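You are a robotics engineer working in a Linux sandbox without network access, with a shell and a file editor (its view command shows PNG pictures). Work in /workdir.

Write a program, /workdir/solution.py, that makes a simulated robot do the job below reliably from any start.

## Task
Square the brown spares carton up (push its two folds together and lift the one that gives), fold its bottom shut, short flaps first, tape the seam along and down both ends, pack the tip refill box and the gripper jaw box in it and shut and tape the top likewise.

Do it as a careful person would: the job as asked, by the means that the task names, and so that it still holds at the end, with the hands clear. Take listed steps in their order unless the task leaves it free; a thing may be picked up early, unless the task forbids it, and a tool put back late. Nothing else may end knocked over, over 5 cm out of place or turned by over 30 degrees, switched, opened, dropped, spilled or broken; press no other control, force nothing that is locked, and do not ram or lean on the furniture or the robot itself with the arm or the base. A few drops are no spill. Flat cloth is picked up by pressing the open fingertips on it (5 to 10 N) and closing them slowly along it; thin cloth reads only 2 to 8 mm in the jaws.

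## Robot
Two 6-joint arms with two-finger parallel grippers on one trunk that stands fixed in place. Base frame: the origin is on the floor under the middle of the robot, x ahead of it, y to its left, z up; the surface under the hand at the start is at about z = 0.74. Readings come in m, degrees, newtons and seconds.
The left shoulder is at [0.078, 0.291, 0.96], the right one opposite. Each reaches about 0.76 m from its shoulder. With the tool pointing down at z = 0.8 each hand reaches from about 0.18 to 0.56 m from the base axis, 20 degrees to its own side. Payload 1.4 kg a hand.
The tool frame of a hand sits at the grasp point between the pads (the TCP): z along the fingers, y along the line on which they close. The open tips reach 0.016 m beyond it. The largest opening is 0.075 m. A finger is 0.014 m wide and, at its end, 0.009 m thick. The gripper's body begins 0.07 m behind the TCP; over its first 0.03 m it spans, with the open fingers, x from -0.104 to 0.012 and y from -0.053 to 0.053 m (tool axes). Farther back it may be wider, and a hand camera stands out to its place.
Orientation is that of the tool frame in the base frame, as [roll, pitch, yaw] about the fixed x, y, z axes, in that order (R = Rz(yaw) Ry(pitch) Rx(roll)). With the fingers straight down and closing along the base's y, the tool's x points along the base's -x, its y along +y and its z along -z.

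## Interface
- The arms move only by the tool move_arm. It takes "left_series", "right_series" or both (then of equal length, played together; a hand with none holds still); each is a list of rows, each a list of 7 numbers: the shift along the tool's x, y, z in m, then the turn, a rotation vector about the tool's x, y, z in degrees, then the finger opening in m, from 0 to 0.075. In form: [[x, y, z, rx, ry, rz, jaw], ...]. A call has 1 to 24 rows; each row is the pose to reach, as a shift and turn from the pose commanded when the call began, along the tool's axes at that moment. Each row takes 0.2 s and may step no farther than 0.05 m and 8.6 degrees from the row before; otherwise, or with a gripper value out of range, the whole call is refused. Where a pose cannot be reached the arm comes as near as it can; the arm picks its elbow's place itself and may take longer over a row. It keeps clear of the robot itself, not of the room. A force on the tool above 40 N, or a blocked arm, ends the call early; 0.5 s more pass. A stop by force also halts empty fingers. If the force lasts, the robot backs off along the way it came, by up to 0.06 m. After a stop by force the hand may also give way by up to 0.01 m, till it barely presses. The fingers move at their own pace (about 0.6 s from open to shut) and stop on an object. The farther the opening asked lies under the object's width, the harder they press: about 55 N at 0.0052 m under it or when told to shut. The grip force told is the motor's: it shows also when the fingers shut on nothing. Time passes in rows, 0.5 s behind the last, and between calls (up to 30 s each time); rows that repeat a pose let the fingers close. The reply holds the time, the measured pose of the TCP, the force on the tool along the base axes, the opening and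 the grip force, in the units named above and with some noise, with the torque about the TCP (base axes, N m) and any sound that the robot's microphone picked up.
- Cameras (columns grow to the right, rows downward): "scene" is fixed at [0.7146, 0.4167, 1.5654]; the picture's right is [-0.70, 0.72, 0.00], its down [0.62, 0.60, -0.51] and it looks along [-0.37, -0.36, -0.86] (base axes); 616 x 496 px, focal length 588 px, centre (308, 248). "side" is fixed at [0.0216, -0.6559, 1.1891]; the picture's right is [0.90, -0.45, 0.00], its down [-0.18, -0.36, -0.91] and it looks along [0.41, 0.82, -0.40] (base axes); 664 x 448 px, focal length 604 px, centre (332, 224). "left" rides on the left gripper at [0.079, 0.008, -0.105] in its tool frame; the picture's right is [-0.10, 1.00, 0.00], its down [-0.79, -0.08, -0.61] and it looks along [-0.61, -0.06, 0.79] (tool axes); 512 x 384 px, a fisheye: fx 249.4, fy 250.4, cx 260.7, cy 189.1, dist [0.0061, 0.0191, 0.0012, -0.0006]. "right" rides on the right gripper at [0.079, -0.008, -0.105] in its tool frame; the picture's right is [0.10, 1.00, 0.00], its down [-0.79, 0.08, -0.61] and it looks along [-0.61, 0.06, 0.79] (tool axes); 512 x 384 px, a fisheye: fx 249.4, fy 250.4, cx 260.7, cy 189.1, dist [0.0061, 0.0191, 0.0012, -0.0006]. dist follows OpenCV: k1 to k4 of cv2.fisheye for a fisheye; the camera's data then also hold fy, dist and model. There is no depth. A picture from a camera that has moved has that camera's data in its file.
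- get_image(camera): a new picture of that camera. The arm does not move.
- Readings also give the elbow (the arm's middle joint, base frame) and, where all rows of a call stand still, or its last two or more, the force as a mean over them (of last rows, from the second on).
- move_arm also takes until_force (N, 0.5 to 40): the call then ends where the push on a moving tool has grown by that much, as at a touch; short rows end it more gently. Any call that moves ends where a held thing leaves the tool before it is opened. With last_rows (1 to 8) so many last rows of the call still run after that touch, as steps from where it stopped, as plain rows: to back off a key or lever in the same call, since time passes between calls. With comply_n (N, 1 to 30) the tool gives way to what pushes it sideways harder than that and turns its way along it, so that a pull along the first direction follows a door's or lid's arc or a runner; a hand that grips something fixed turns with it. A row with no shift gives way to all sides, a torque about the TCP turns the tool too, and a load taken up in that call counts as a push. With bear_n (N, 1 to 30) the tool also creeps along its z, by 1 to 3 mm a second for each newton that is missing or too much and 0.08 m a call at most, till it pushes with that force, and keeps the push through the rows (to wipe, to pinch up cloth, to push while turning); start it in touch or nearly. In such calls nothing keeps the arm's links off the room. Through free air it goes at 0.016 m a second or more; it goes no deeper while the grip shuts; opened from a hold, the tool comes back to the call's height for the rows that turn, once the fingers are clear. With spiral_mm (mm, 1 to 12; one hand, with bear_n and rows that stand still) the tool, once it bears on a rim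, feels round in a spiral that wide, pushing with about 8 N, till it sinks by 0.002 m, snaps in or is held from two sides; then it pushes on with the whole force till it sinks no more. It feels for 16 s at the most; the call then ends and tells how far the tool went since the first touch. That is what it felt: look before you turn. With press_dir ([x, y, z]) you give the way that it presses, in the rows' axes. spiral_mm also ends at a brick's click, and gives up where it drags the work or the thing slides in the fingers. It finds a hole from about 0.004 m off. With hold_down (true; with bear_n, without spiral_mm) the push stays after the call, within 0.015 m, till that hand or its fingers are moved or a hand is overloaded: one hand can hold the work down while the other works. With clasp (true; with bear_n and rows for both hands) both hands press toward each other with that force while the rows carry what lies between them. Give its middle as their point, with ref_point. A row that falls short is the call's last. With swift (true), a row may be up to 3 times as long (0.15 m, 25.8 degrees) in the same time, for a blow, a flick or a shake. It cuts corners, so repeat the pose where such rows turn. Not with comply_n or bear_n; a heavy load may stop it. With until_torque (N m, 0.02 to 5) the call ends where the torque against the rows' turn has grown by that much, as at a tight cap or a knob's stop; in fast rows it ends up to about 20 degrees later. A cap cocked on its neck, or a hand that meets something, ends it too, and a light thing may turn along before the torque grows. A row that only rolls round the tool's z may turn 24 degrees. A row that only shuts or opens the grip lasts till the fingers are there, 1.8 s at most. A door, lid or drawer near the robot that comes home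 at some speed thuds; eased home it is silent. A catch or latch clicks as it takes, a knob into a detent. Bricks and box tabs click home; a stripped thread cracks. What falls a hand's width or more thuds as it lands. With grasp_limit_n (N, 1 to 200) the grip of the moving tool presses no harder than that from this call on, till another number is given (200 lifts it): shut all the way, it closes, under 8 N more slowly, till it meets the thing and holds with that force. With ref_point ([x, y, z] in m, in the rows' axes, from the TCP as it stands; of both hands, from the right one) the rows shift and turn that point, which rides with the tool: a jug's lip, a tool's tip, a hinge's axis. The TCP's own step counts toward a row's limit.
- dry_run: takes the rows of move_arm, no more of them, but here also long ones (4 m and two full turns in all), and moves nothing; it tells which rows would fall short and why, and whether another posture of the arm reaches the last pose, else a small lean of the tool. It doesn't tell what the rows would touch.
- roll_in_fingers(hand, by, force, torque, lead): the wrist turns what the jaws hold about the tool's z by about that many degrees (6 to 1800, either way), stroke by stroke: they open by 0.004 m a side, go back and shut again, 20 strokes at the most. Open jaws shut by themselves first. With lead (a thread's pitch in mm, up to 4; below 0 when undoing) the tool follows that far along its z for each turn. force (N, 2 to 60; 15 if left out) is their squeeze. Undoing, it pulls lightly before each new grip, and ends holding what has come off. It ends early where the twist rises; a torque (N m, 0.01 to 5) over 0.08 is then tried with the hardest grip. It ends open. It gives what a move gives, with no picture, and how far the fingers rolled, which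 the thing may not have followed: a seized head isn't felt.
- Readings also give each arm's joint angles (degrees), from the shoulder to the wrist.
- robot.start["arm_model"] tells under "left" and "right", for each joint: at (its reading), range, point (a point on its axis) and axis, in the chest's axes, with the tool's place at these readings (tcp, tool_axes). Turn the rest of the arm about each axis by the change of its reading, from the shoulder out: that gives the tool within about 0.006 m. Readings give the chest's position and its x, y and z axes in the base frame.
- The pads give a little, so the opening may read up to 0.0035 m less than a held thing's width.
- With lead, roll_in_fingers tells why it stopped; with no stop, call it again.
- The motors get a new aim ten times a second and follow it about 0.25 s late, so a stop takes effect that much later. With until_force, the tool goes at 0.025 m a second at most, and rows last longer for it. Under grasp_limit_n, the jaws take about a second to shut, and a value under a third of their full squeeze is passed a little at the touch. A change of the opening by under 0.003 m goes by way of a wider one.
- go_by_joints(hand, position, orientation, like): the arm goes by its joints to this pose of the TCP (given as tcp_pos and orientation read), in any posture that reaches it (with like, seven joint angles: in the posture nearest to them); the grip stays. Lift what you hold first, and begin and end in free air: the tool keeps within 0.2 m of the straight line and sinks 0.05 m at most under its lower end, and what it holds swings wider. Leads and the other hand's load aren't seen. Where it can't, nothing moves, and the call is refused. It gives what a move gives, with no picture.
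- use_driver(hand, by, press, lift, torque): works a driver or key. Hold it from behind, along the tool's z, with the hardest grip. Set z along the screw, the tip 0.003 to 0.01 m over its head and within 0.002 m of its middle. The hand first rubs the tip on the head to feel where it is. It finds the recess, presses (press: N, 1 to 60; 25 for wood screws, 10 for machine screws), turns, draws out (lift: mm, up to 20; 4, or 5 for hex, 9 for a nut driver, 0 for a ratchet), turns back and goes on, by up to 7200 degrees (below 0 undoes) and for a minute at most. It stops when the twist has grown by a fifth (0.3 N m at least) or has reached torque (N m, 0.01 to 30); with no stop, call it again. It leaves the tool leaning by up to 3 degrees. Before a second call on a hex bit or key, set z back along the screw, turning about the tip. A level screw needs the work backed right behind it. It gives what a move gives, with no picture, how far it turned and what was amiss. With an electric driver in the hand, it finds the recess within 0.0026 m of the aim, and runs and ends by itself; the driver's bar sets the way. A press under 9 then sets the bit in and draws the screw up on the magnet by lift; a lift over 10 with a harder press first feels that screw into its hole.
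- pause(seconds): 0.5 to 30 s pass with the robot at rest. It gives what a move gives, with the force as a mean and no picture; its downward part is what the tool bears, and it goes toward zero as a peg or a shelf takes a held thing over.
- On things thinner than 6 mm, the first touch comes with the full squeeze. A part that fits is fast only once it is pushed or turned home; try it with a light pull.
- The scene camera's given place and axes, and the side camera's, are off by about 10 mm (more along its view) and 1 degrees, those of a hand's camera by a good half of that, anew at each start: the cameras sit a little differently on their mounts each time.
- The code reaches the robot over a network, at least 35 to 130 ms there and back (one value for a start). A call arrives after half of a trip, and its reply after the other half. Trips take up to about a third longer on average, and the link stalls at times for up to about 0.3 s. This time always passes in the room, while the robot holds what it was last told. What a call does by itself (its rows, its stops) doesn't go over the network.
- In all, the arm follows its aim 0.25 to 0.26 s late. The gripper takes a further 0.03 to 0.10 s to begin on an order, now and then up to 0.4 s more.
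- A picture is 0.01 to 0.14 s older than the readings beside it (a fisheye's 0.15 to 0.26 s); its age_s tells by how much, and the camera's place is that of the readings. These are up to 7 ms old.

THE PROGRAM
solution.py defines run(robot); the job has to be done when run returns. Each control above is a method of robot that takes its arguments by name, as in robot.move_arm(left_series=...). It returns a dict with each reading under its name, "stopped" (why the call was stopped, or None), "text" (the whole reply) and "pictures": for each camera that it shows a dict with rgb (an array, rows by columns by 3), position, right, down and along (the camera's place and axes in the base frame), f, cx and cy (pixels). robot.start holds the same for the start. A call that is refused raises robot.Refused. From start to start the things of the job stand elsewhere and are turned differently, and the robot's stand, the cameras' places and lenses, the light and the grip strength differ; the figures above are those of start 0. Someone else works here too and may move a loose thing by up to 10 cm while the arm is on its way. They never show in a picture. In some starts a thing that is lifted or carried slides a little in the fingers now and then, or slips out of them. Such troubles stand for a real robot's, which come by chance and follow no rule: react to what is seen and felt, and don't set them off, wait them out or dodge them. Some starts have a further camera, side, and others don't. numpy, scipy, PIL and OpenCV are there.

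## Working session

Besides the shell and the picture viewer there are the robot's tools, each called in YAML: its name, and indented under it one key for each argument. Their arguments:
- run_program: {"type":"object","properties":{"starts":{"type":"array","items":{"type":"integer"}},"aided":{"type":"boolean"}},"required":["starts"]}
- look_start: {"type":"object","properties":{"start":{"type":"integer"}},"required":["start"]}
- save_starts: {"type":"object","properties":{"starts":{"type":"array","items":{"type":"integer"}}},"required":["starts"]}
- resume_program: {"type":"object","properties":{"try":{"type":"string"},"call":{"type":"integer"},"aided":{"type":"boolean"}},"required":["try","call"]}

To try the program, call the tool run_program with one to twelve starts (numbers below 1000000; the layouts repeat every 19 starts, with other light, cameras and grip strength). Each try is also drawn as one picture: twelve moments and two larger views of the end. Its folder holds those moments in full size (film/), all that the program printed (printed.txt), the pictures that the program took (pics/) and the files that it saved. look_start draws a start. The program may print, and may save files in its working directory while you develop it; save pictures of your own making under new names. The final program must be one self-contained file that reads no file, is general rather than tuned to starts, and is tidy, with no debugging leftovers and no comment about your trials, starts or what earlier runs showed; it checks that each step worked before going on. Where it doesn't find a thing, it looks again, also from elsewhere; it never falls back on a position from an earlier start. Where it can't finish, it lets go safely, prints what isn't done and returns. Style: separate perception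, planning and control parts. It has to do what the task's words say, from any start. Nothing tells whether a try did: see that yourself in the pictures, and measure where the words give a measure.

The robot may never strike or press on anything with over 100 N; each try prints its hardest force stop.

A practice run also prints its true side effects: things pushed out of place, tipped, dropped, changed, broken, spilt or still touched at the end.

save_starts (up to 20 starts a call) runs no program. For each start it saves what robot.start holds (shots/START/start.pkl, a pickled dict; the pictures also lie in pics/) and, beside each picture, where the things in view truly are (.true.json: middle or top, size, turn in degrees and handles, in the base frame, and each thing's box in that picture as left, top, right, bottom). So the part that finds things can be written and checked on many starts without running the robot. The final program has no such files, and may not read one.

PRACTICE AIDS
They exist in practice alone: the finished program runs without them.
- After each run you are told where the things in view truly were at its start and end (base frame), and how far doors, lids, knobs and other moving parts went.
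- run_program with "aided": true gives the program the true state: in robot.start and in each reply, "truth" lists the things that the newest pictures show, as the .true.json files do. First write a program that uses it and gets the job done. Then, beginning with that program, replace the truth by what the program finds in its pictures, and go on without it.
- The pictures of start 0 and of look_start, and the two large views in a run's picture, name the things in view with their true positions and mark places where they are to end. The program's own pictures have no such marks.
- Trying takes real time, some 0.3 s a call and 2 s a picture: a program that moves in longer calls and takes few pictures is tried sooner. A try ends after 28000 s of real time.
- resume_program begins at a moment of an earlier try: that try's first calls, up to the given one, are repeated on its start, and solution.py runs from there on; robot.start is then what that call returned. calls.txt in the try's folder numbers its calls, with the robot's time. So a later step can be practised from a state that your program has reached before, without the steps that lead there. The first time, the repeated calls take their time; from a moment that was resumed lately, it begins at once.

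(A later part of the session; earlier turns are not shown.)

```bash
cd /workdir; cat s/f_job.py
```

```text
# ======================================================================================================
# The job
# ======================================================================================================

CARTON, GUN, LEAFLET = 'carton', 'tape gun', 'leaflet'
REFILLS, JAWS = 'tip refill box', 'gripper jaw box'
WHOLE_TABLE = ((0.18, 0.9), (-0.7, 0.7))
HAUNTS = {CARTON: (WHOLE_TABLE, 60), LEAFLET: (((0.58, 0.85), (-0.3, 0.3)), 30)}    # where to search, and how far turned


class Failed(Exception):
    """The job can't be finished."""


def near(T, place, shift=0.025, turn=7):
    return length((T - place)[:2, 3]) < shift and abs(wrapped(yaw_of(T) - yaw_of(place))) < turn


class Workplace:
    """Keeps track of the things on the table by looking, and picks and places them."""

    def __init__(self, robot):
        self.rig = Rig(robot)
        self.arms = self.rig.arms
        self.cameras = Cameras(robot, self.arms)
        self.things, self.doubts, self.alarms, self.homes, self.unseen = {}, {}, {}, {}, UNSEEN

    # -------------------------------------------------------------------------------------- knowing

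    def others(self, *names):
        """All things but the named ones, where they are now."""
        for arm in self.arms.values():
            if arm.load:
                self.things[arm.load.name] = self.things[arm.load.name].at(arm.T @ inv(arm.load.grasp), resting=False)
        return [thing for name, thing in self.things.items() if name not in names]

    def space(self, *names):
        """What the arms have to keep off; the named things and those in the hands don't count."""
        held = [arm.load.name for arm in self.arms.values() if arm.load]
        return Space(self.unseen + solids_of(self.others(*names, *held)))

    def expect(self, *guesses):
        """Notes how a thing may end up, the likeliest way first."""
        self.doubts[guesses[0].name] = [*guesses, self.things[guesses[0].name]]
        self.things[guesses[0].name] = guesses[0]

    def view(self, spots, choice=0, bearings=None):
        """Pictures from the scene camera and from the hands, each at a viewpoint for its spot."""
        space, aims = self.space(), {hand: at_rest(hand).T for hand in HANDS}
        for hand, spot in spots.items():
            other = self.arms[OTHER[hand]]
            other_arm = other.spheres(other.kinematics.solve(aims[other.name], RELAXED)[0], whole=True)
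            views = viewpoints(self.arms[hand], np.asarray(spot), space, other_arm, self.cameras.mounts['scene'][:3, 3], bearings)
            if views:
                aims[hand] = views[choice % len(views)]
        self.rig.travel(space, **aims)
        return [self.cameras.take(name) for name in ('scene', *spots)]

    def find(self, name, hands=HANDS, pictures=()):
        """Looks for a thing from more and more viewpoints, where it is expected and else all over the table."""
        guesses, pictures = self.doubts.get(name, [self.things[name]]), list(pictures)
        spot = guesses[0].T[:3, 3]
        for choice in range(4):
            if choice or not pictures:
                wide = Y * 0.12 * max(choice - 1, 0)
                pictures += self.view({hand: spot + SIDE[hand] * wide for hand in hands}, choice)
            thing, verdict = locate(pictures, guesses, self.others(name), *HAUNTS.get(name, [WHOLE_TABLE]))
            if verdict == 'seen':
                self.doubts.pop(name, None)
                self.things[name] = thing
                return thing
        raise Failed(f'the {name} is nowhere to be seen')

    def confirm(self, name, leeway=0.012):
        """Makes sure, from where the cameras stand, that a thing hasn't moved.

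        If it seems gone from a place where it seemed gone before and then was found, they merely see it badly.
        """
        thing, alarm = self.things[name], self.alarms.pop(name, None)
        seen, verdict = locate([self.cameras.take(camera) for camera in ('scene', *HANDS)], [thing], self.others(name))
        self.things[name] = seen
        if verdict == 'lost' and not (alarm is not None and near(thing.T, alarm, leeway)):
            self.alarms[name] = thing.T
        if name in self.alarms or not near(seen.T, thing.T, leeway):
            self.expect(seen)
            raise Interrupted(f'the {name} has moved')
        return seen

    def calibrate(self):
        """Finds the carton, and learns from it how the arms and the cameras differ from what they read."""
        self.things.setdefault(CARTON, Carton().laid(FLAT_PLACE, 2))
        self.find(CARTON, pictures=[self.cameras.take(name) for name in ('scene', *HANDS)])
        carton, space, sightings, scene = self.find(CARTON), self.space(), [], None
        for hand, arm in self.arms.items():
            self.rig.travel(space, **{OTHER[hand]: at_rest(OTHER[hand])})
            pictures = []
            for T in calibration_poses(arm, self.arms[OTHER[hand]], carton.T[:3, 3], space):
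                self.rig.travel(space, **{hand: Aim(T, jaw=JAW_OPEN)})
                pictures.append(self.cameras.take(hand))
                sightings.append(sight(pictures[-1], carton, hand, arm.q))
                scene = scene or sight(self.cameras.take('scene'), carton, 'scene')
            sightings.append(self.cameras.sight_fingers(hand, pictures))
        if apart(self.find(CARTON).T, carton.T)[0] > 0.008:
            raise Interrupted('the carton has moved')
        sightings = [seen for seen in [*sightings, scene] if seen]
        sighted = [seen.camera for seen in sightings]
        if min(map(sighted.count, HANDS)) < 6:
            raise Interrupted('the hands saw too little of the carton')
        offsets, mounts, self.things[CARTON] = calibrate(
            {hand: arm.kinematics for hand, arm in self.arms.items()}, self.cameras.mounts, sightings, carton)
        self.cameras.adopt(mounts, sighted)
        for hand, arm in self.arms.items():
            arm.set_offsets(offsets[hand])

    def survey(self):
        """Finds the other things."""
        pictures = []
        for x, y in ((0.4, 0.42), (0.6, 0.18)):
            pictures += self.view({hand: (x, y * SIDE[hand], TABLE) for hand in HANDS})
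        for thing, x, y in ((leaflet(), 0.7, 0), (tape_gun(), 0.35, -0.4),
                            (Box(REFILLS, (0.135, 0.052, 0.042), 'yellow'), 0.5, 0.3),
                            (Box(JAWS, (0.125, 0.05, 0.036), 'blue'), 0.5, -0.3)):
            self.things[thing.name] = thing.at(shifted(thing.T, [x, y, 0]))
            try:
                self.find(thing.name, pictures=pictures)
            except Failed:
                del self.things[thing.name]
                if thing.name != LEAFLET:
                    raise
        self.unseen = []

    # -------------------------------------------------------------------------------------- handling

    def hand_for(self, name):
        holders = [hand for hand, arm in self.arms.items() if arm.load and arm.load.name == name]
        return holders[0] if holders else 'left' if name != GUN and self.things[name].T[1, 3] > 0 else 'right'

    def go(self, hand, aim):
        """Takes one hand somewhere through free air, and the other out of its way."""
        self.rig.travel(self.space(), **{OTHER[hand]: at_rest(OTHER[hand]), hand: aim})

    def pick(self, hand, thing, grasp):
        """Takes a thing off the table with a grasp, which is the tool's pose in the thing's axes."""
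        arm, rig, grip = self.arms[hand], self.rig, thing.grip
        self.things[thing.name] = thing
        self.go(hand, Aim(shifted(thing.T @ grasp, 0.06 * Z), jaw=grip.width + 0.028))
        T = self.confirm(thing.name, 0.015).T @ grasp
        self.expect(self.things[thing.name])
        rig.move(**{hand: [shifted(T, 0.04 * Z), T]}, speed=0.07)
        if arm.error()[2] > 0.008:
            raise Interrupted(f'the fingers met the {thing.name}')
        rig.settle(hand)
        rig.move(**{hand: Aim(jaw=0)}, rows=8, grasp_limit_n=grip.force)
        if abs(arm.width - grip.width) > 0.007:
            raise Interrupted(f'the grasp of the {thing.name} failed')
        arm.load = Load(thing.name, grasp, grip, self.things[thing.name])
        self.homes.setdefault(thing.name, arm.load.origin)
        rig.move(**{hand: shifted(T, 0.05 * Z)}, speed=0.1)
        del self.doubts[thing.name]

    def measure_grasp(self, hand):
        """Looks at what a hand holds, which may have slid in the fingers."""
        arm, mount = self.arms[hand], self.cameras.mounts[hand]
        grasp = seen_grasp(self.cameras.take(hand), mount, self.things[arm.load.name], arm.load.grasp)
        arm.load = arm.load._replace(grasp=grasp)
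        return grasp

    def release(self, hand, jaw):
        arm = self.arms[hand]
        arm.load = None
        self.rig.move(**{hand: Aim()})
        self.rig.move(**{hand: Aim(jaw=jaw)}, rows=5, grasp_limit_n=200)

    def put(self, hand, thing):
        """Sets what a hand holds down on the table as this thing lies."""
        arm, rig = self.arms[hand], self.rig
        T = thing.T @ arm.load.grasp
        self.go(hand, shifted(T, 0.05 * Z))
        rig.move(**{hand: shifted(T, 0.015 * Z)}, speed=0.08)
        rig.settle(hand)
        rig.move(**{hand: T}, speed=0.03)
        self.expect(thing)
        self.release(hand, thing.grip.width + 0.025)
        rig.move(**{hand: shifted(T, 0.08 * Z)}, speed=0.1)
        self.find(thing.name, [hand], [self.cameras.take(name) for name in ('scene', hand)])

    def free_place(self, thing, grasp, taken, suits=lambda place: True):
        """The nearest place for a thing that is clear of the polygons taken and of the other things."""
        arm, space = self.arms[self.hand_for(thing.name)], self.space(thing.name)
        taken = taken + [(footprint(other), 0.02) for other in self.others(thing.name)]
        for place in parking_places(thing, taken, (0, 15, -15) if thing.name == GUN else range(-90, 91, 30)):
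            if grasp_comfort(arm, place, grasp, space) > 8 and suits(place):
                return place
        raise Failed(f'there is no room for the {thing.name}')

    def shift(self, name, taken, suits=lambda place: True):
        """Sets a thing elsewhere; the gun is turned as it first lay."""
        hand = self.hand_for(name)
        ease, thing, grasp = best_grasp(self.arms[hand], moving_grasps(self.things[name]), self.space(name))
        if ease < 0:
            raise Failed(f'the {name} is out of reach')
        place = self.free_place(self.homes.get(GUN, thing) if name == GUN else thing, grasp, taken, suits)
        self.pick(hand, thing, grasp)
        self.put(hand, place)

    def put_back(self, hand, taken=()):
        """Sets what a hand holds down near where it was taken."""
        load = self.arms[hand].load
        if load:
            self.put(hand, self.free_place(load.origin, load.grasp, list(taken)))

    def back_off(self):
        """Takes the pressure off and draws the hands back from what they touch; notes what has slipped from them."""
        self.rig.pause(1)
        for hand, arm in self.arms.items():
            if arm.load and arm.width < arm.load.grip.width / 2:
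                self.others()
                self.expect(*self.things[arm.load.name].fallen())
                arm.load = None
            if not arm.load and arm.jaw < arm.width - 0.002:
                self.release(hand, arm.width + 0.015)
        self.rig.move(Aim(), Aim(), speed=0.08)
        for hand, arm in self.arms.items():
            if self.space().gaps(arm.spheres(arm.q)).min() < 0.025:
                self.rig.move(**{hand: shifted(arm.aim, 0.03 * Z - 0.03 * arm.aim[:3, 2])}, speed=0.08)

    def look_after(self, name, hands):
        """Finds out what became of a thing that was being handled."""
        self.find(name, hands)

    def attempt(self, step, tries=8):
        """Does a step. Where it is interrupted, it backs off, looks anew and goes on from what it sees."""
        for number in range(tries):
            try:
                if number:
                    self.back_off()
                    for name in list(self.doubts):
                        self.look_after(name, [hand for hand, arm in self.arms.items() if not arm.load])
                return step()
            except Interrupted as interruption:
                reason = interruption
        raise Failed(reason)


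class Job(Workplace):
    """The steps of the job. Each begins from what was last seen, so that it can be done again."""

    def __init__(self, robot):
        super().__init__(robot)
        self.pushes, self.strip_laid, self.poor_strips, self.packed = 0, False, 0, []

    @property
    def carton(self):
        return self.things[CARTON]

    def steps(self):
        return [('find the carton', self.calibrate), ('find the other things', self.survey),
                ('square the carton up', self.square_up), ('stand it on its top', lambda: self.stand(1)),
                ('fold its bottom shut and tape it', self.close_end), ('turn the carton over', self.turn_over),
                (f'pack the {REFILLS}', lambda: self.pack(REFILLS, -0.025, -0.018, 6)),
                ('push it to one side', self.push_aside),
                (f'pack the {JAWS}', lambda: self.pack(JAWS, -0.02, 0.025, -11)),
                ('fold the top shut and tape it', self.close_end), ('take the hands away', self.withdraw)]

    def approach(self, left, right):
        """Takes the hands, emptied, next to the carton and makes sure that it is still there."""
        for hand, aim in zip(HANDS, (left, right)):
            if aim is not None:
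                self.put_back(hand, [(WORK_AREA, 0)])
        self.rig.travel(self.space(), left, right)
        self.rig.settle(*HANDS)
        self.confirm(CARTON)

    def view_ends(self, choice=0):
        """Low, close pictures of both ends of the standing carton."""
        spots = {hand: apply(self.carton.rim(), [-SIDE[hand] * LONG / 2, 0, -0.02]) for hand in HANDS}
        return self.view(spots, choice, CLOSE_BEARINGS)

    def withdraw(self):
        self.rig.travel(self.space(), *map(at_rest, HANDS))

    # -------------------------------------------------------------------------------------- squaring up

    def make_room(self):
        """Sets aside what lies where the hands and the carton will pass."""
        taken = [(WORK_AREA, 0), (footprint(self.carton, self.carton.laid(FLAT_PLACE, 2)), 0.03)]
        for name in (REFILLS, JAWS, GUN):
            if any(clearance(footprint(self.things[name]), polygon) < gap - 0.012 for polygon, gap in taken):
                self.shift(name, taken)

    def square_up(self):
        self.make_room()
        for _ in range(3):
            if self.carton.angles['wall'] < 10 and not near(self.carton.footing(), FLAT_PLACE, 0.018, 5):
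                self.drag()
        if self.carton.angles['wall'] < 70:
            self.push_folds()
        if self.carton.angles['wall'] < 70:
            raise Interrupted('the carton did not open')
< truncated lines 302-461 >
...shifted(goal, (start[2, 3] - TABLE) * Z)

        def aims(share, height, jaw):
            return [pinching(between(start, end, share), hand, height, jaw, wall + share * (91 - wall)) for hand in HANDS]

        self.approach(*aims(0, 0.05, 0.055))
        self.expect(self.carton.at(goal, angles={'wall': 90}))
        rig.move(*aims(0, 0, 0.055), speed=0.08)
        rig.move(*aims(0, 0, 0), rows=5)
        rig.move_both([aims(share, 0.003, 0) for share in (0.3, 0.6, 1)], speed=0.06, turn=3)
        rig.move(*aims(1, 0, 0.05), rows=4)
        rig.move(*aims(1, 0.05, 0.05))
        self.find(CARTON)

    def turn_over(self):
        self.stand(-1)
        self.things[CARTON] = self.carton.renamed()

    # -------------------------------------------------------------------------------------- shutting an end

    def close_end(self):
        if not self.strip_laid:
            self.fold_flaps()
            self.tape()
        self.stow_gun()
        self.check_tape()

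    def fold_flaps(self):
        if self.carton.flap('front') < 25 and min(map(self.carton.flap, HANDS)) < 70:
            self.set_square()
            self.fold_short_flaps()
        place = taping_place([self.things[LEAFLET]] if LEAFLET in self.things else [])
        for _ in range(3):
            if self.carton.flap('back') < 25 and not near(self.carton.T, place, 0.011, 3):
                self.swing(place)
        self.bring(place, 0.02, 5)
        if self.carton.flap('front') < 40:
            self.bend_front_flap()
        if self.carton.flap('back') < 40:
            self.bend_back_flap()

    def fold_short_flaps(self):
        """Folds the short flaps far in, since they spring back by two fifths; boxes inside stop the left one early."""
        rim, rig = self.carton.rim(), self.rig
        first, last = (-32, {'left': 140, 'right': 165}) if self.packed else (-6, dict.fromkeys(HANDS, 165))

        def aims(angle, push=0, gap=0.0):
            return [on_short_flap(rim, hand, min(angle, last[hand]), push, gap) for hand in HANDS]

        self.approach(*aims(first, 0, 0.03))
        self.expect(self.carton)
        rig.move(*aims(first), speed=0.05)
        rig.move_both([aims(angle, 2) for angle in range(first + 15, 151, 15)] + [aims(160, 3), aims(165, 5)], speed=0.05)
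        self.expect(self.carton.folded(**{hand: 0.59 * angle for hand, angle in last.items()}))
        rig.pause(5)
        rig.move_both([aims(120), aims(90), aims(70), aims(70, 0, 0.03)], speed=0.08)
        if min(map(self.find(CARTON, pictures=self.view_ends()).flap, HANDS)) < 70:
            raise Interrupted('a short flap is not folded')

    def bend_front_flap(self):
        """Folds the front flap down once, while the left hand steadies the carton and keeps the short flap under."""
        rim, rig, first = self.carton.rim(), self.rig, self.carton.flap('front')
        angles = np.linspace(first, 88, 7)

        def steady(pull=0):
            return astride_back_flap(rim, 0.0475, 0.003, 0.053, pull)

        self.approach(astride_back_flap(rim, 0.058, 0.10, 0.065), on_long_flap(rim, 'front', first, gap=0.03))
        self.expect(self.carton.folded(front=51), self.carton.folded(front=25))
        rig.move(astride_back_flap(rim, 0.058, 0.003, 0.065), on_long_flap(rim, 'front', first, gap=0.02), speed=0.08)
        rig.settle(*HANDS)
        rig.move(steady(), on_long_flap(rim, 'front', first), speed=0.04)
        rig.move([steady(6 * cos(a)) for a in angles], [on_long_flap(rim, 'front', a, 6) for a in angles], speed=0.04)
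        rig.pause(4)
        rig.move([steady(1), steady()], [on_long_flap(rim, 'front', *place) for place in ((70, 3), (50, 0), (45, 0, 0.02))],
                 speed=0.06)
        rig.move([astride_back_flap(rim, 0.055, height, 0.065) for height in (0.003, 0.095)])
        if self.find(CARTON).flap('front') < 40:
            raise Interrupted('the front flap sprang back')

    def bend_back_flap(self):
        rim, rig, first = self.carton.rim(), self.rig, self.carton.flap('back')
        angles = np.linspace(first, 88, 7)
        self.approach(on_long_flap(rim, 'back', first, gap=0.02), against_front_wall(rim, 0.02))
        self.expect(self.carton.folded(back=51), self.carton.folded(back=25))
        rig.move(on_long_flap(rim, 'back', first), against_front_wall(rim, 0), speed=0.04)
        rig.move([on_long_flap(rim, 'back', a, 6) for a in angles], [against_front_wall(rim, 0, 6 * cos(a)) for a in angles],
                 speed=0.04)
        rig.pause(4)
        rig.move([on_long_flap(rim, 'back', *place) for place in ((70, 3), (50, 0), (45, 0, 0.03))],
                 [against_front_wall(rim, *place) for place in ((0, 1), (0, 0), (0.04, 0))], speed=0.06)
        if self.find(CARTON).flap('back') < 40:
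            raise Interrupted('the back flap sprang back')

    def on_seam(self, along, height, lean, forward=0.0, upward=0.0):
        """The right hand's aim for a place of the gun's roller and a force on it."""
        rim, grasp = self.carton.rim(), self.arms['right'].load.grasp
        return Aim(gun_on_seam(rim, along, height, lean) @ grasp, upward * Z - forward * rim[:3, 0], at=inv(grasp)[:3, 3])

    def take_gun(self):
        """Takes the gun as taping needs it held; where it lies badly for that, it is first laid anew."""
        def ease(gun):
            return grasp_comfort(self.arms['right'], gun, gun_grasp(), self.space(GUN))

        if not self.arms['right'].load:
            if ease(self.things[GUN]) < 2:
                self.shift(GUN, [], lambda place: ease(place) > 8)
            self.pick('right', self.things[GUN], gun_grasp())

    def tape(self):
        """Holds the long flaps shut and lays one strip up the right wall, along the seam and down the left wall."""
        rig, gun = self.rig, self.on_seam
        self.take_gun()
        self.go('right', gun(0.145, 0.04, -8))
        rig.move(right=gun(0.145, 0.03, -8), speed=0.04)
        self.measure_grasp('right')
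        rim = self.carton.rim()
        self.approach(on_both_flaps(rim, 50, height=0.03), None)
        self.expect(self.carton.folded(front=90, back=90))
        rig.move([on_both_flaps(rim, angle, 15 * sin(angle) * (angle > 50)) for angle in range(50, 91, 10)], speed=0.04)
        self.confirm(CARTON)
        rim, wall = self.carton.rim(), LONG / 2 + BOARD + ROLLER
        for push in (5.5, 7, 8.5):
            rig.heard()
            rig.move(right=[gun(0.138, -0.01, -8), gun(0.135, -0.046, -8)], speed=0.06)
            rig.move(right=[gun(wall, -0.045, -8), gun(wall, -0.042, -8, push)], speed=0.04, hold=3)
            rig.move(right=gun(wall, -0.012, -8, push, 1), speed=0.03)
            if 'rip' in rig.heard():
                break
        rig.move(right=[gun(wall, -0.008, -8, 2, 1), gun(wall, 0.02, -8, 0, 1), gun(0.10, 0.02, -8),
                        gun(0.098, ROLLER, -8, 1, -8), gun(0.03, ROLLER, -18, 1.5, -8)], speed=0.04)
        held = self.arms['left'].aim
        rig.move(Aim(), speed=0.04)
        rig.move([shifted(held, rim[:3, :3] @ step) for step in ([-0.01, 0, 0.03], [-0.03, 0.08, 0.03])])
        rig.move(beside_seam(rim, -0.04, 0.095, 0.025), by_joints=True)
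        rig.move(right=[gun(-0.04, ROLLER, 18, 1.5, -8), gun(-0.09, ROLLER, 47, 1.5, -8)], speed=0.04)
        rig.move([beside_seam(rim, -0.02, 0.055, 0.015), beside_seam(rim, -0.02, 0.043)], speed=0.08)
        rig.move(beside_seam(rim, -0.02, 0.043, press=15), speed=0.04)
        rig.move(right=[gun(-0.105, ROLLER, 47, 1.5, -7), gun(-0.108, ROLLER, 47, 1, -1), gun(-0.13, 0.01, 47, 1),
                        gun(-0.13, -0.014, 47), gun(-wall, -0.014, 47), gun(-wall, -0.014, 47, -5.5)], speed=0.04, hold=2)
        rig.move(right=gun(-wall, -0.042, 47, -5.5, -1), speed=0.03)
        rig.heard()
        for lean in (38, 30, 20):
            rig.move(right=gun(-wall, -0.042, lean, -4), speed=0.04)
            if 'snap' in rig.heard():
                break
        self.strip_laid = True
        rig.move(right=[gun(-wall, -0.042, lean), gun(-0.136, -0.04, lean), gun(-0.138, -0.04, 35)], speed=0.06)
        rig.move([Aim(), shifted(self.arms['left'].aim, [-0.01, 0.01, 0.02])], speed=0.06)
        rig.travel(self.space(), at_rest('left'))
        rig.move(right=[gun(-0.138, 0.04, 30), gun(-0.05, 0.07, 0)], speed=0.1)

    def stow_gun(self):
        """Lays the gun where it was, or, while there is work to do, as near as leaves room for that."""
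        place = self.free_place(self.homes[GUN], gun_grasp(), [] if self.packed else [(WORK_AREA, 0)])
        if self.arms['right'].load or not near(self.things[GUN].T, place.T, 0.03, 20):
            self.take_gun()
            self.put('right', place)
        if not near(self.things[GUN].T, place.T, 0.03, 20):
            raise Interrupted('the gun does not lie where it was put')

    def check_tape(self):
        """Looks whether the flaps stay shut and tape lies along the seam and down both ends."""
        pictures, least = [], 0.4 if self.poor_strips else 0.65
        self.expect(self.carton.folded(front=90, back=90), self.carton.folded(front=51, back=51))
        for choice in range(3):
            pictures += self.view_ends(choice)
            shares = taped_shares(pictures, self.find(CARTON, pictures=pictures), self.others(CARTON))
            if (shares > least).all():
                break
        self.strip_laid = False
        self.poor_strips += 1
        if min(self.carton.flap('front'), self.carton.flap('back')) < 80 or (shares <= least).any():
            raise Interrupted('the tape did not take everywhere')
        self.poor_strips = 0

    # -------------------------------------------------------------------------------------- packing

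    def splay(self):
        """Bends the short flaps outward, to make way for the hands."""
        rim, rig = self.carton.rim(), self.rig

        def aims(*place, **more):
            return [in_short_flap(rim, hand, *place, **more) for hand in HANDS]

        self.approach(*aims(0, gap=0.012, height=0.05))
        self.expect(self.carton.folded(left=-24, right=-24))
        rig.move(*aims(0, gap=0.012))
        rig.move_both([aims(angle, 3) for angle in (10, 25, 40, 55)], speed=0.04)
        rig.pause(4)
        rig.move_both([aims(25), aims(0), aims(0, height=0.06)], speed=0.06)
        if max(map(self.find(CARTON).flap, HANDS)) > -12:
            raise Interrupted('a short flap sprang back')

    def open_wide(self):
        self.bring(FOLDING_PLACE)
        if max(map(self.carton.flap, HANDS)) > -12:
            self.splay()

    def take_box(self, name, along):
        """Takes a box as the carton needs it held; one that lies badly for that is first set elsewhere."""
        def grasp_of(box):
            hand = self.hand_for(name)
            return best_grasp(self.arms[hand], packing_grasps(box, hand, along), self.space(name))

        def suits(place):
            return all(grasp_of(place.nudged({axis: off}))[0] > 6 for axis, off in product('xy', (0.012, -0.012)))

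        if grasp_of(self.things[name])[0] < 3:
            self.shift(name, [], suits)
        ease, box, grasp = grasp_of(self.things[name])
        if ease < 0:
            raise Interrupted(f'the {name} is out of reach')
        self.pick(self.hand_for(name), box, grasp)

    def pack(self, name, along, across, tilt):
        """Lays a box along one long wall; it goes in tilted, so that the hand keeps clear of that wall."""
        if name in self.packed:
            return
        self.open_wide()
        hand, rig = self.hand_for(name), self.rig
        if not self.arms[hand].load:
            self.take_box(name, along)

        def inside(share, height, lean=0.0):
            pitch = np.interp(height, (0.12, 0.19), (0, 12))
            return in_carton(self.carton, self.things[name], hand, along, share * across, height, lean * tilt, pitch)

        self.go(hand, inside(0.3, 0.2) @ self.arms[hand].load.grasp)
        grasp = self.measure_grasp(hand)
        self.confirm(CARTON)
        rig.move(**{hand: [inside(0.3, 0.19) @ grasp, inside(0.4, 0.12, 0.3) @ grasp]}, speed=0.06)
        rig.settle(hand)
        rig.move(**{hand: [inside(0.75, 0.05, 1) @ grasp, inside(1, 0.002, 1) @ grasp]}, speed=0.04)
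        self.things[name] = box = self.things[name].at(inside(1, 0))
        self.release(hand, box.size[1] + 0.006)
        rig.move(**{hand: [inside(0.75, 0.03, 1) @ grasp, inside(0.2, 0.10) @ grasp, inside(0, 0.17) @ grasp]}, speed=0.06)
        if not shows_inside(self.cameras.take(hand), self.carton, box):
            self.expect(*box.fallen())
            raise Interrupted(f'the {name} is not in the carton')
        self.note_packed(name)
        self.find(CARTON)

    def note_packed(self, name):
        self.packed.append(self.things.pop(name).name)
        self.doubts.pop(name, None)
        self.expect(self.carton)

    def look_after(self, name, hands):
        """A box that left the fingers over the carton may have landed in it."""
        thing, carton = self.things[name], self.carton
        if isinstance(thing, Box) and carton.T[2, 2] > 0.5 and clearance(footprint(thing), footprint(carton)) < 0.02:
            if any(shows_inside(picture, carton, thing) for picture in self.view(dict.fromkeys(hands, carton.rim()[:3, 3]))):
                return self.note_packed(name)
        self.find(name, hands)

    def push_aside(self):
        """Slides the first box against the near wall, which leaves room for the second and the fingers."""
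        self.open_wide()
        self.approach(beside_box(self.carton, 'left', 0.008, 0.185, 0, pitch=10), at_rest('right'))

        def tips(*place, **more):
            return beside_box(self.carton, 'left', *place, **more)

        self.rig.move([tips(0.015, 0.1, -6), tips(0.025, 0.055, -10)], speed=0.08)
        self.rig.settle('left')
        self.rig.move([tips(0.025, 0.016, -10), tips(0.01, 0.016, -3), tips(-0.007, 0.016, 0)], speed=0.03)
        self.rig.move([tips(0.003, 0.02, 0), tips(0.003, 0.12, 0), tips(0.003, 0.185, 0, pitch=10)], speed=0.08)
        self.expect(self.carton)
        self.find(CARTON)

    # -------------------------------------------------------------------------------------- giving up

    def let_go(self):
        """Sets down what the hands hold and takes them away, as far as that can be done."""
        try:
            self.back_off()
            for hand in HANDS:
                self.put_back(hand)
            self.withdraw()
        except (Interrupted, Failed) as reason:
            print(f'The hands could not be cleared: {reason}.')


def run(robot):
    job = Job(robot)
    steps = job.steps()
    for number, (_, step) in enumerate(steps):
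        try:
            job.attempt(step)
        except Failed as reason:
            job.let_go()
            print(f'Gave up: {reason}. Not done: {"; ".join(text for text, _ in steps[number:])}.')
            return
    print('The carton is packed, shut and taped.')
```

```bash
cd /workdir; sed -n 298,465p s/f_job.py
```

```text
        if self.carton.angles['wall'] < 70:
            self.push_folds()
        if self.carton.angles['wall'] < 70:
            raise Interrupted('the carton did not open')

    def drag(self):
        """Slides the flat carton to where both hands reach its folds."""
        start, rig = self.carton.footing(), self.rig
        across = max((0, -0.03, 0.03, -0.06, -0.09), key=lambda across: min(15, *(
            comfort(self.arms[hand], [dragging(footing, 0.03, 0, across)[k].T for footing in (start, FLAT_PLACE)], Space([]))
            for k, hand in enumerate(HANDS))))
        self.approach(*dragging(start, 0.04, 0, across))
        self.expect(self.carton.laid(FLAT_PLACE, 2))
        rig.move_both([dragging(start, 0.012, press, across) for press in (0, 6)], speed=0.05)
        straight = pose(start[:3, :3], (start + FLAT_PLACE)[:3, 3] / 2)
        goal = shifted(FLAT_PLACE, 0.012 * unit((FLAT_PLACE - start)[:3, 3]))
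        rig.move_both([dragging(footing, 0.012, 6, across) for footing in (straight, goal)], speed=0.05)
        rig.move_both([dragging(goal, height, 0, across) for height in (0.012, 0.06)], speed=0.08)
        self.find(CARTON)

    def push_folds(self):
        """Pushes the two folds together, lifts the right one, and takes it past square so that it springs back square.

        The fingers lean so that, resting on the table, their inner edges meet the folds at their hinges.
        """
        footing, wall, rig = self.carton.footing(), self.carton.angles['wall'], self.rig
        u, (left_tilt, right_tilt) = footing[:3, 0], ((12, 30), (10, 33), (11, 31))[self.pushes % 3]
        fold = {'left': np.array([-LONG / 2, 0.004]), 'right': np.array([LONG / 2, 0.004]) + WIDE * np.array(
            [cos(wall), sin(wall)])}

        def left(along=0.0, height=0.0, force=NONE, tilt=left_tilt):
            height += 2 * FINGER_THICK * (sin(tilt) - sin(left_tilt))
            return Aim(edge_on(footing, 'left', *(fold['left'] + (along, height)), tilt), force, 0)

        def right(along=0.0, height=0.0, force=NONE):
            return Aim(edge_on(footing, 'right', *(fold['right'] + (along, height)), right_tilt), force, 0)

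        def corner(angle, push, press):
            along = fold['left'][0] + LONG + WIDE * cos(angle)
            return Aim(edge_on(footing, 'right', along, 0.003 + WIDE * sin(angle), 29), -push * u - press * Z)

        def reached(axis, tilt=left_tilt):
            return [apply(arm.T - aim.T, FINGER_END * Z) @ axis for arm, aim in zip(self.arms.values(), (left(tilt=tilt), right()))]

        def note(index, axis, tilt=left_tilt):
            for hand, step in zip(HANDS, reached(axis, tilt)):
                fold[hand][index] += step

        self.approach(left(-0.02, 0.03, tilt=37 * (wall > 10)), right(0.014, 0.03))
        self.expect(*(self.carton.laid(footing, angle) for angle in (85, 60, 40, 20, 2)))
        self.pushes += 1
        if wall < 10:
            rig.move(left(-0.012, 0.012, tilt=0), right(0.009, 0.012), speed=0.08)
            rig.move(left(-0.012, 0, -4 * Z, 0), right(0.009, 0, -4 * Z), speed=0.04, hold=1)
            note(1, Z, tilt=0)
            for height in (0.002, 0.0035, 0.005):
                rig.move([left(-0.012, height, tilt=0), left(reached(u)[1] + 0.003, height, 4 * u, 0)], speed=0.025, hold=1)
                if np.subtract(*reached(u, tilt=0)) > -0.006:
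                    break
            if not -0.006 < np.subtract(*reached(u, tilt=0)) < 0.012:
                raise Interrupted('the fingers missed the folds')
            note(0, u, tilt=0)
            rig.move([left(force=2 * u - 7 * Z), left(force=8 * u - 4 * Z)],
                     [right(force=-2 * u - 7 * Z), right(force=-8 * u - 4 * Z)], hold=1)
            note(0, u)
            note(1, Z)
            for push in (8, 16, 20, 24, 26, 29, 32)[:4 + self.pushes]:
                rig.move(left(force=push * u - (2 + 0.1 * push) * Z), right(-0.0013, 0.03, 0.5 * Z - push * u), speed=0.04, hold=2)
                if np.subtract(*reached(u)) > 0.05:
                    raise Interrupted('a finger slipped off its fold')
                if reached(Z)[1] > 0.046:
                    break
        else:
            rig.move([left(-0.02, tilt=30), left(force=-2 * Z, tilt=30)], [right(0.014), right()], speed=0.04)
        for angle, tilt, push, press in ((30, 13, 6, -1), (45, 15, 5, 0), (65, 25, 5, 1), (85, 38, 5, 3), (100, 46, 4, 8)):
            if angle > wall + 5:
                rig.move(left(force=(push - 1) * u - 2 * Z, tilt=max(tilt, 30 * (wall > 10))), corner(angle, push, press), speed=0.06)
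                if length(self.arms['right'].error()) > 0.03:
                    raise Interrupted('the folds did not give')
        rig.move([left(-0.025, 0.015, tilt=46), left(-0.14, 0.08, tilt=38)])
        for angle, press in ((115, 7), (130, 5), (140, 5)):
            rig.move(right=corner(angle, 1, press), speed=0.05)
        rig.pause(3)
        for angle, press in ((115, 5), (90, 4)):
            rig.move(right=corner(angle, 0, press), speed=0.05)
        rig.move(right=shifted(self.arms['right'].aim, 0.03 * u + 0.04 * Z), speed=0.04)
        self.find(CARTON)

    # -------------------------------------------------------------------------------------- moving the carton

    def stand(self, upward):
        """Rolls the carton till its upper end points up (1) or down (-1)."""
        for _ in range(4):
            if self.carton.T[2, 2] * upward > 0.5:
                return
            standing = abs(self.carton.T[2, 2]) > 0.5
            if standing or not can_roll(self.arms, self.carton):
                self.bring(shifted(FOLDING_PLACE, 0.035 * X))
            taped = self.carton.flap('front') > 80
            self.roll(shifted(FOLDING_PLACE, 0.045 * standing * X), 0.02 if taped and not standing else 0.01)
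        raise Interrupted('the carton does not stand')

    def roll(self, goal, forward):
        aims, rolled = rolling(self.carton, goal, forward)
        rig = self.rig
        self.approach(*aims(0, 0.02, 0.025))
        self.expect(rolled, rolled.at(pose(rot(Y, 90) @ rolled.T[:3, :3], goal[:3, 3] + 0.15 * X)))
        rig.move(*aims(0, 0, 0.02))
        rig.settle(*HANDS)
        rig.move_both([aims(0, 0), aims(0, 0, squeeze=6)], speed=0.04)
        rig.move_both([aims(angle, 0.022, squeeze=6) for angle in range(0, 91, 15)], speed=0.08, turn=4)
        rig.move_both([aims(90, -0.002, squeeze=6), aims(90, 0)], speed=0.04)
        rig.move(*aims(90, 0, 0.022), speed=0.08)
        self.find(CARTON)

    def bring(self, place, *leeway):
        """Carries the carton to a place, in stages that the hands can follow."""
        for _ in range(5):
            if near(self.carton.T, place, *leeway):
                return
            start = level([*self.carton.T[:2, 3], TABLE], yaw_of(self.carton.T))
            shift, turn = apart(start, place)
            self.carry(between(start, place, 1 / np.ceil(max(shift / 0.11, turn / 33))))
        raise Interrupted('the carton does not stay where it is put')

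    def carry(self, goal):
        aims, rig = carrying(self.arms, self.carton, goal), self.rig
        self.approach(*aims(0, 0.02, 0.025))
        self.expect(self.carton.moved(goal))
        rig.move(*aims(0, 0, 0.02))
        rig.move_both([aims(0), aims(0, squeeze=5)], speed=0.04)
        rig.move_both([aims(share, 0.012, squeeze=5) for share in np.linspace(0, 1, 4)], speed=0.07, turn=3)
        rig.move_both([aims(1, -0.002, squeeze=5), aims(1)], speed=0.04)
        rig.move_both([aims(1, 0, 0.02), aims(1, 0.02, 0.025)], speed=0.1)
        self.find(CARTON)

    def swing(self, goal):
        """Slides the standing carton to a place by its upright back flap."""
        start, rig = self.carton.rim(), self.rig
        end = shifted(goal, (start[2, 3] - TABLE) * Z)
        self.approach(pinching(start, 'left', 0.05, 0.05), at_rest('right'))
        self.expect(self.carton.at(goal))
        rig.move(pinching(start, 'left', 0, 0.05), speed=0.08)
        rig.settle('left')
        rig.move(pinching(start, 'left', 0, 0), rows=5)
        rig.move([pinching(between(start, end, k / 5), 'left', 0, 0) for k in range(1, 6)], speed=0.08, turn=4)
        rig.settle('left')
        rig.move(pinching(end, 'left', 0, 0.05), rows=4)
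        rig.move(pinching(end, 'left', 0.05, 0.05))
        self.find(CARTON)

    def set_square(self):
        """Brings the carton before the robot. While both its ends are open, its walls give way easily."""
        for _ in range(3):
            if abs(self.carton.angles['wall'] - 90) < 4:
                return self.bring(FOLDING_PLACE)
            self.bring(FOLDING_PLACE, 0.05, 9)
            self.true_up(FOLDING_PLACE)
        raise Interrupted('the carton does not stay square')

    def true_up(self, goal):
        """Takes the open carton by its long flaps and slides it to a place with its walls square."""
        start, wall, rig = self.carton.rim(), self.carton.angles['wall'], self.rig
        end = shifted(goal, (start[2, 3] - TABLE) * Z)

        def aims(share, height, jaw):
            return [pinching(between(start, end, share), hand, height, jaw, wall + share * (91 - wall)) for hand in HANDS]
```

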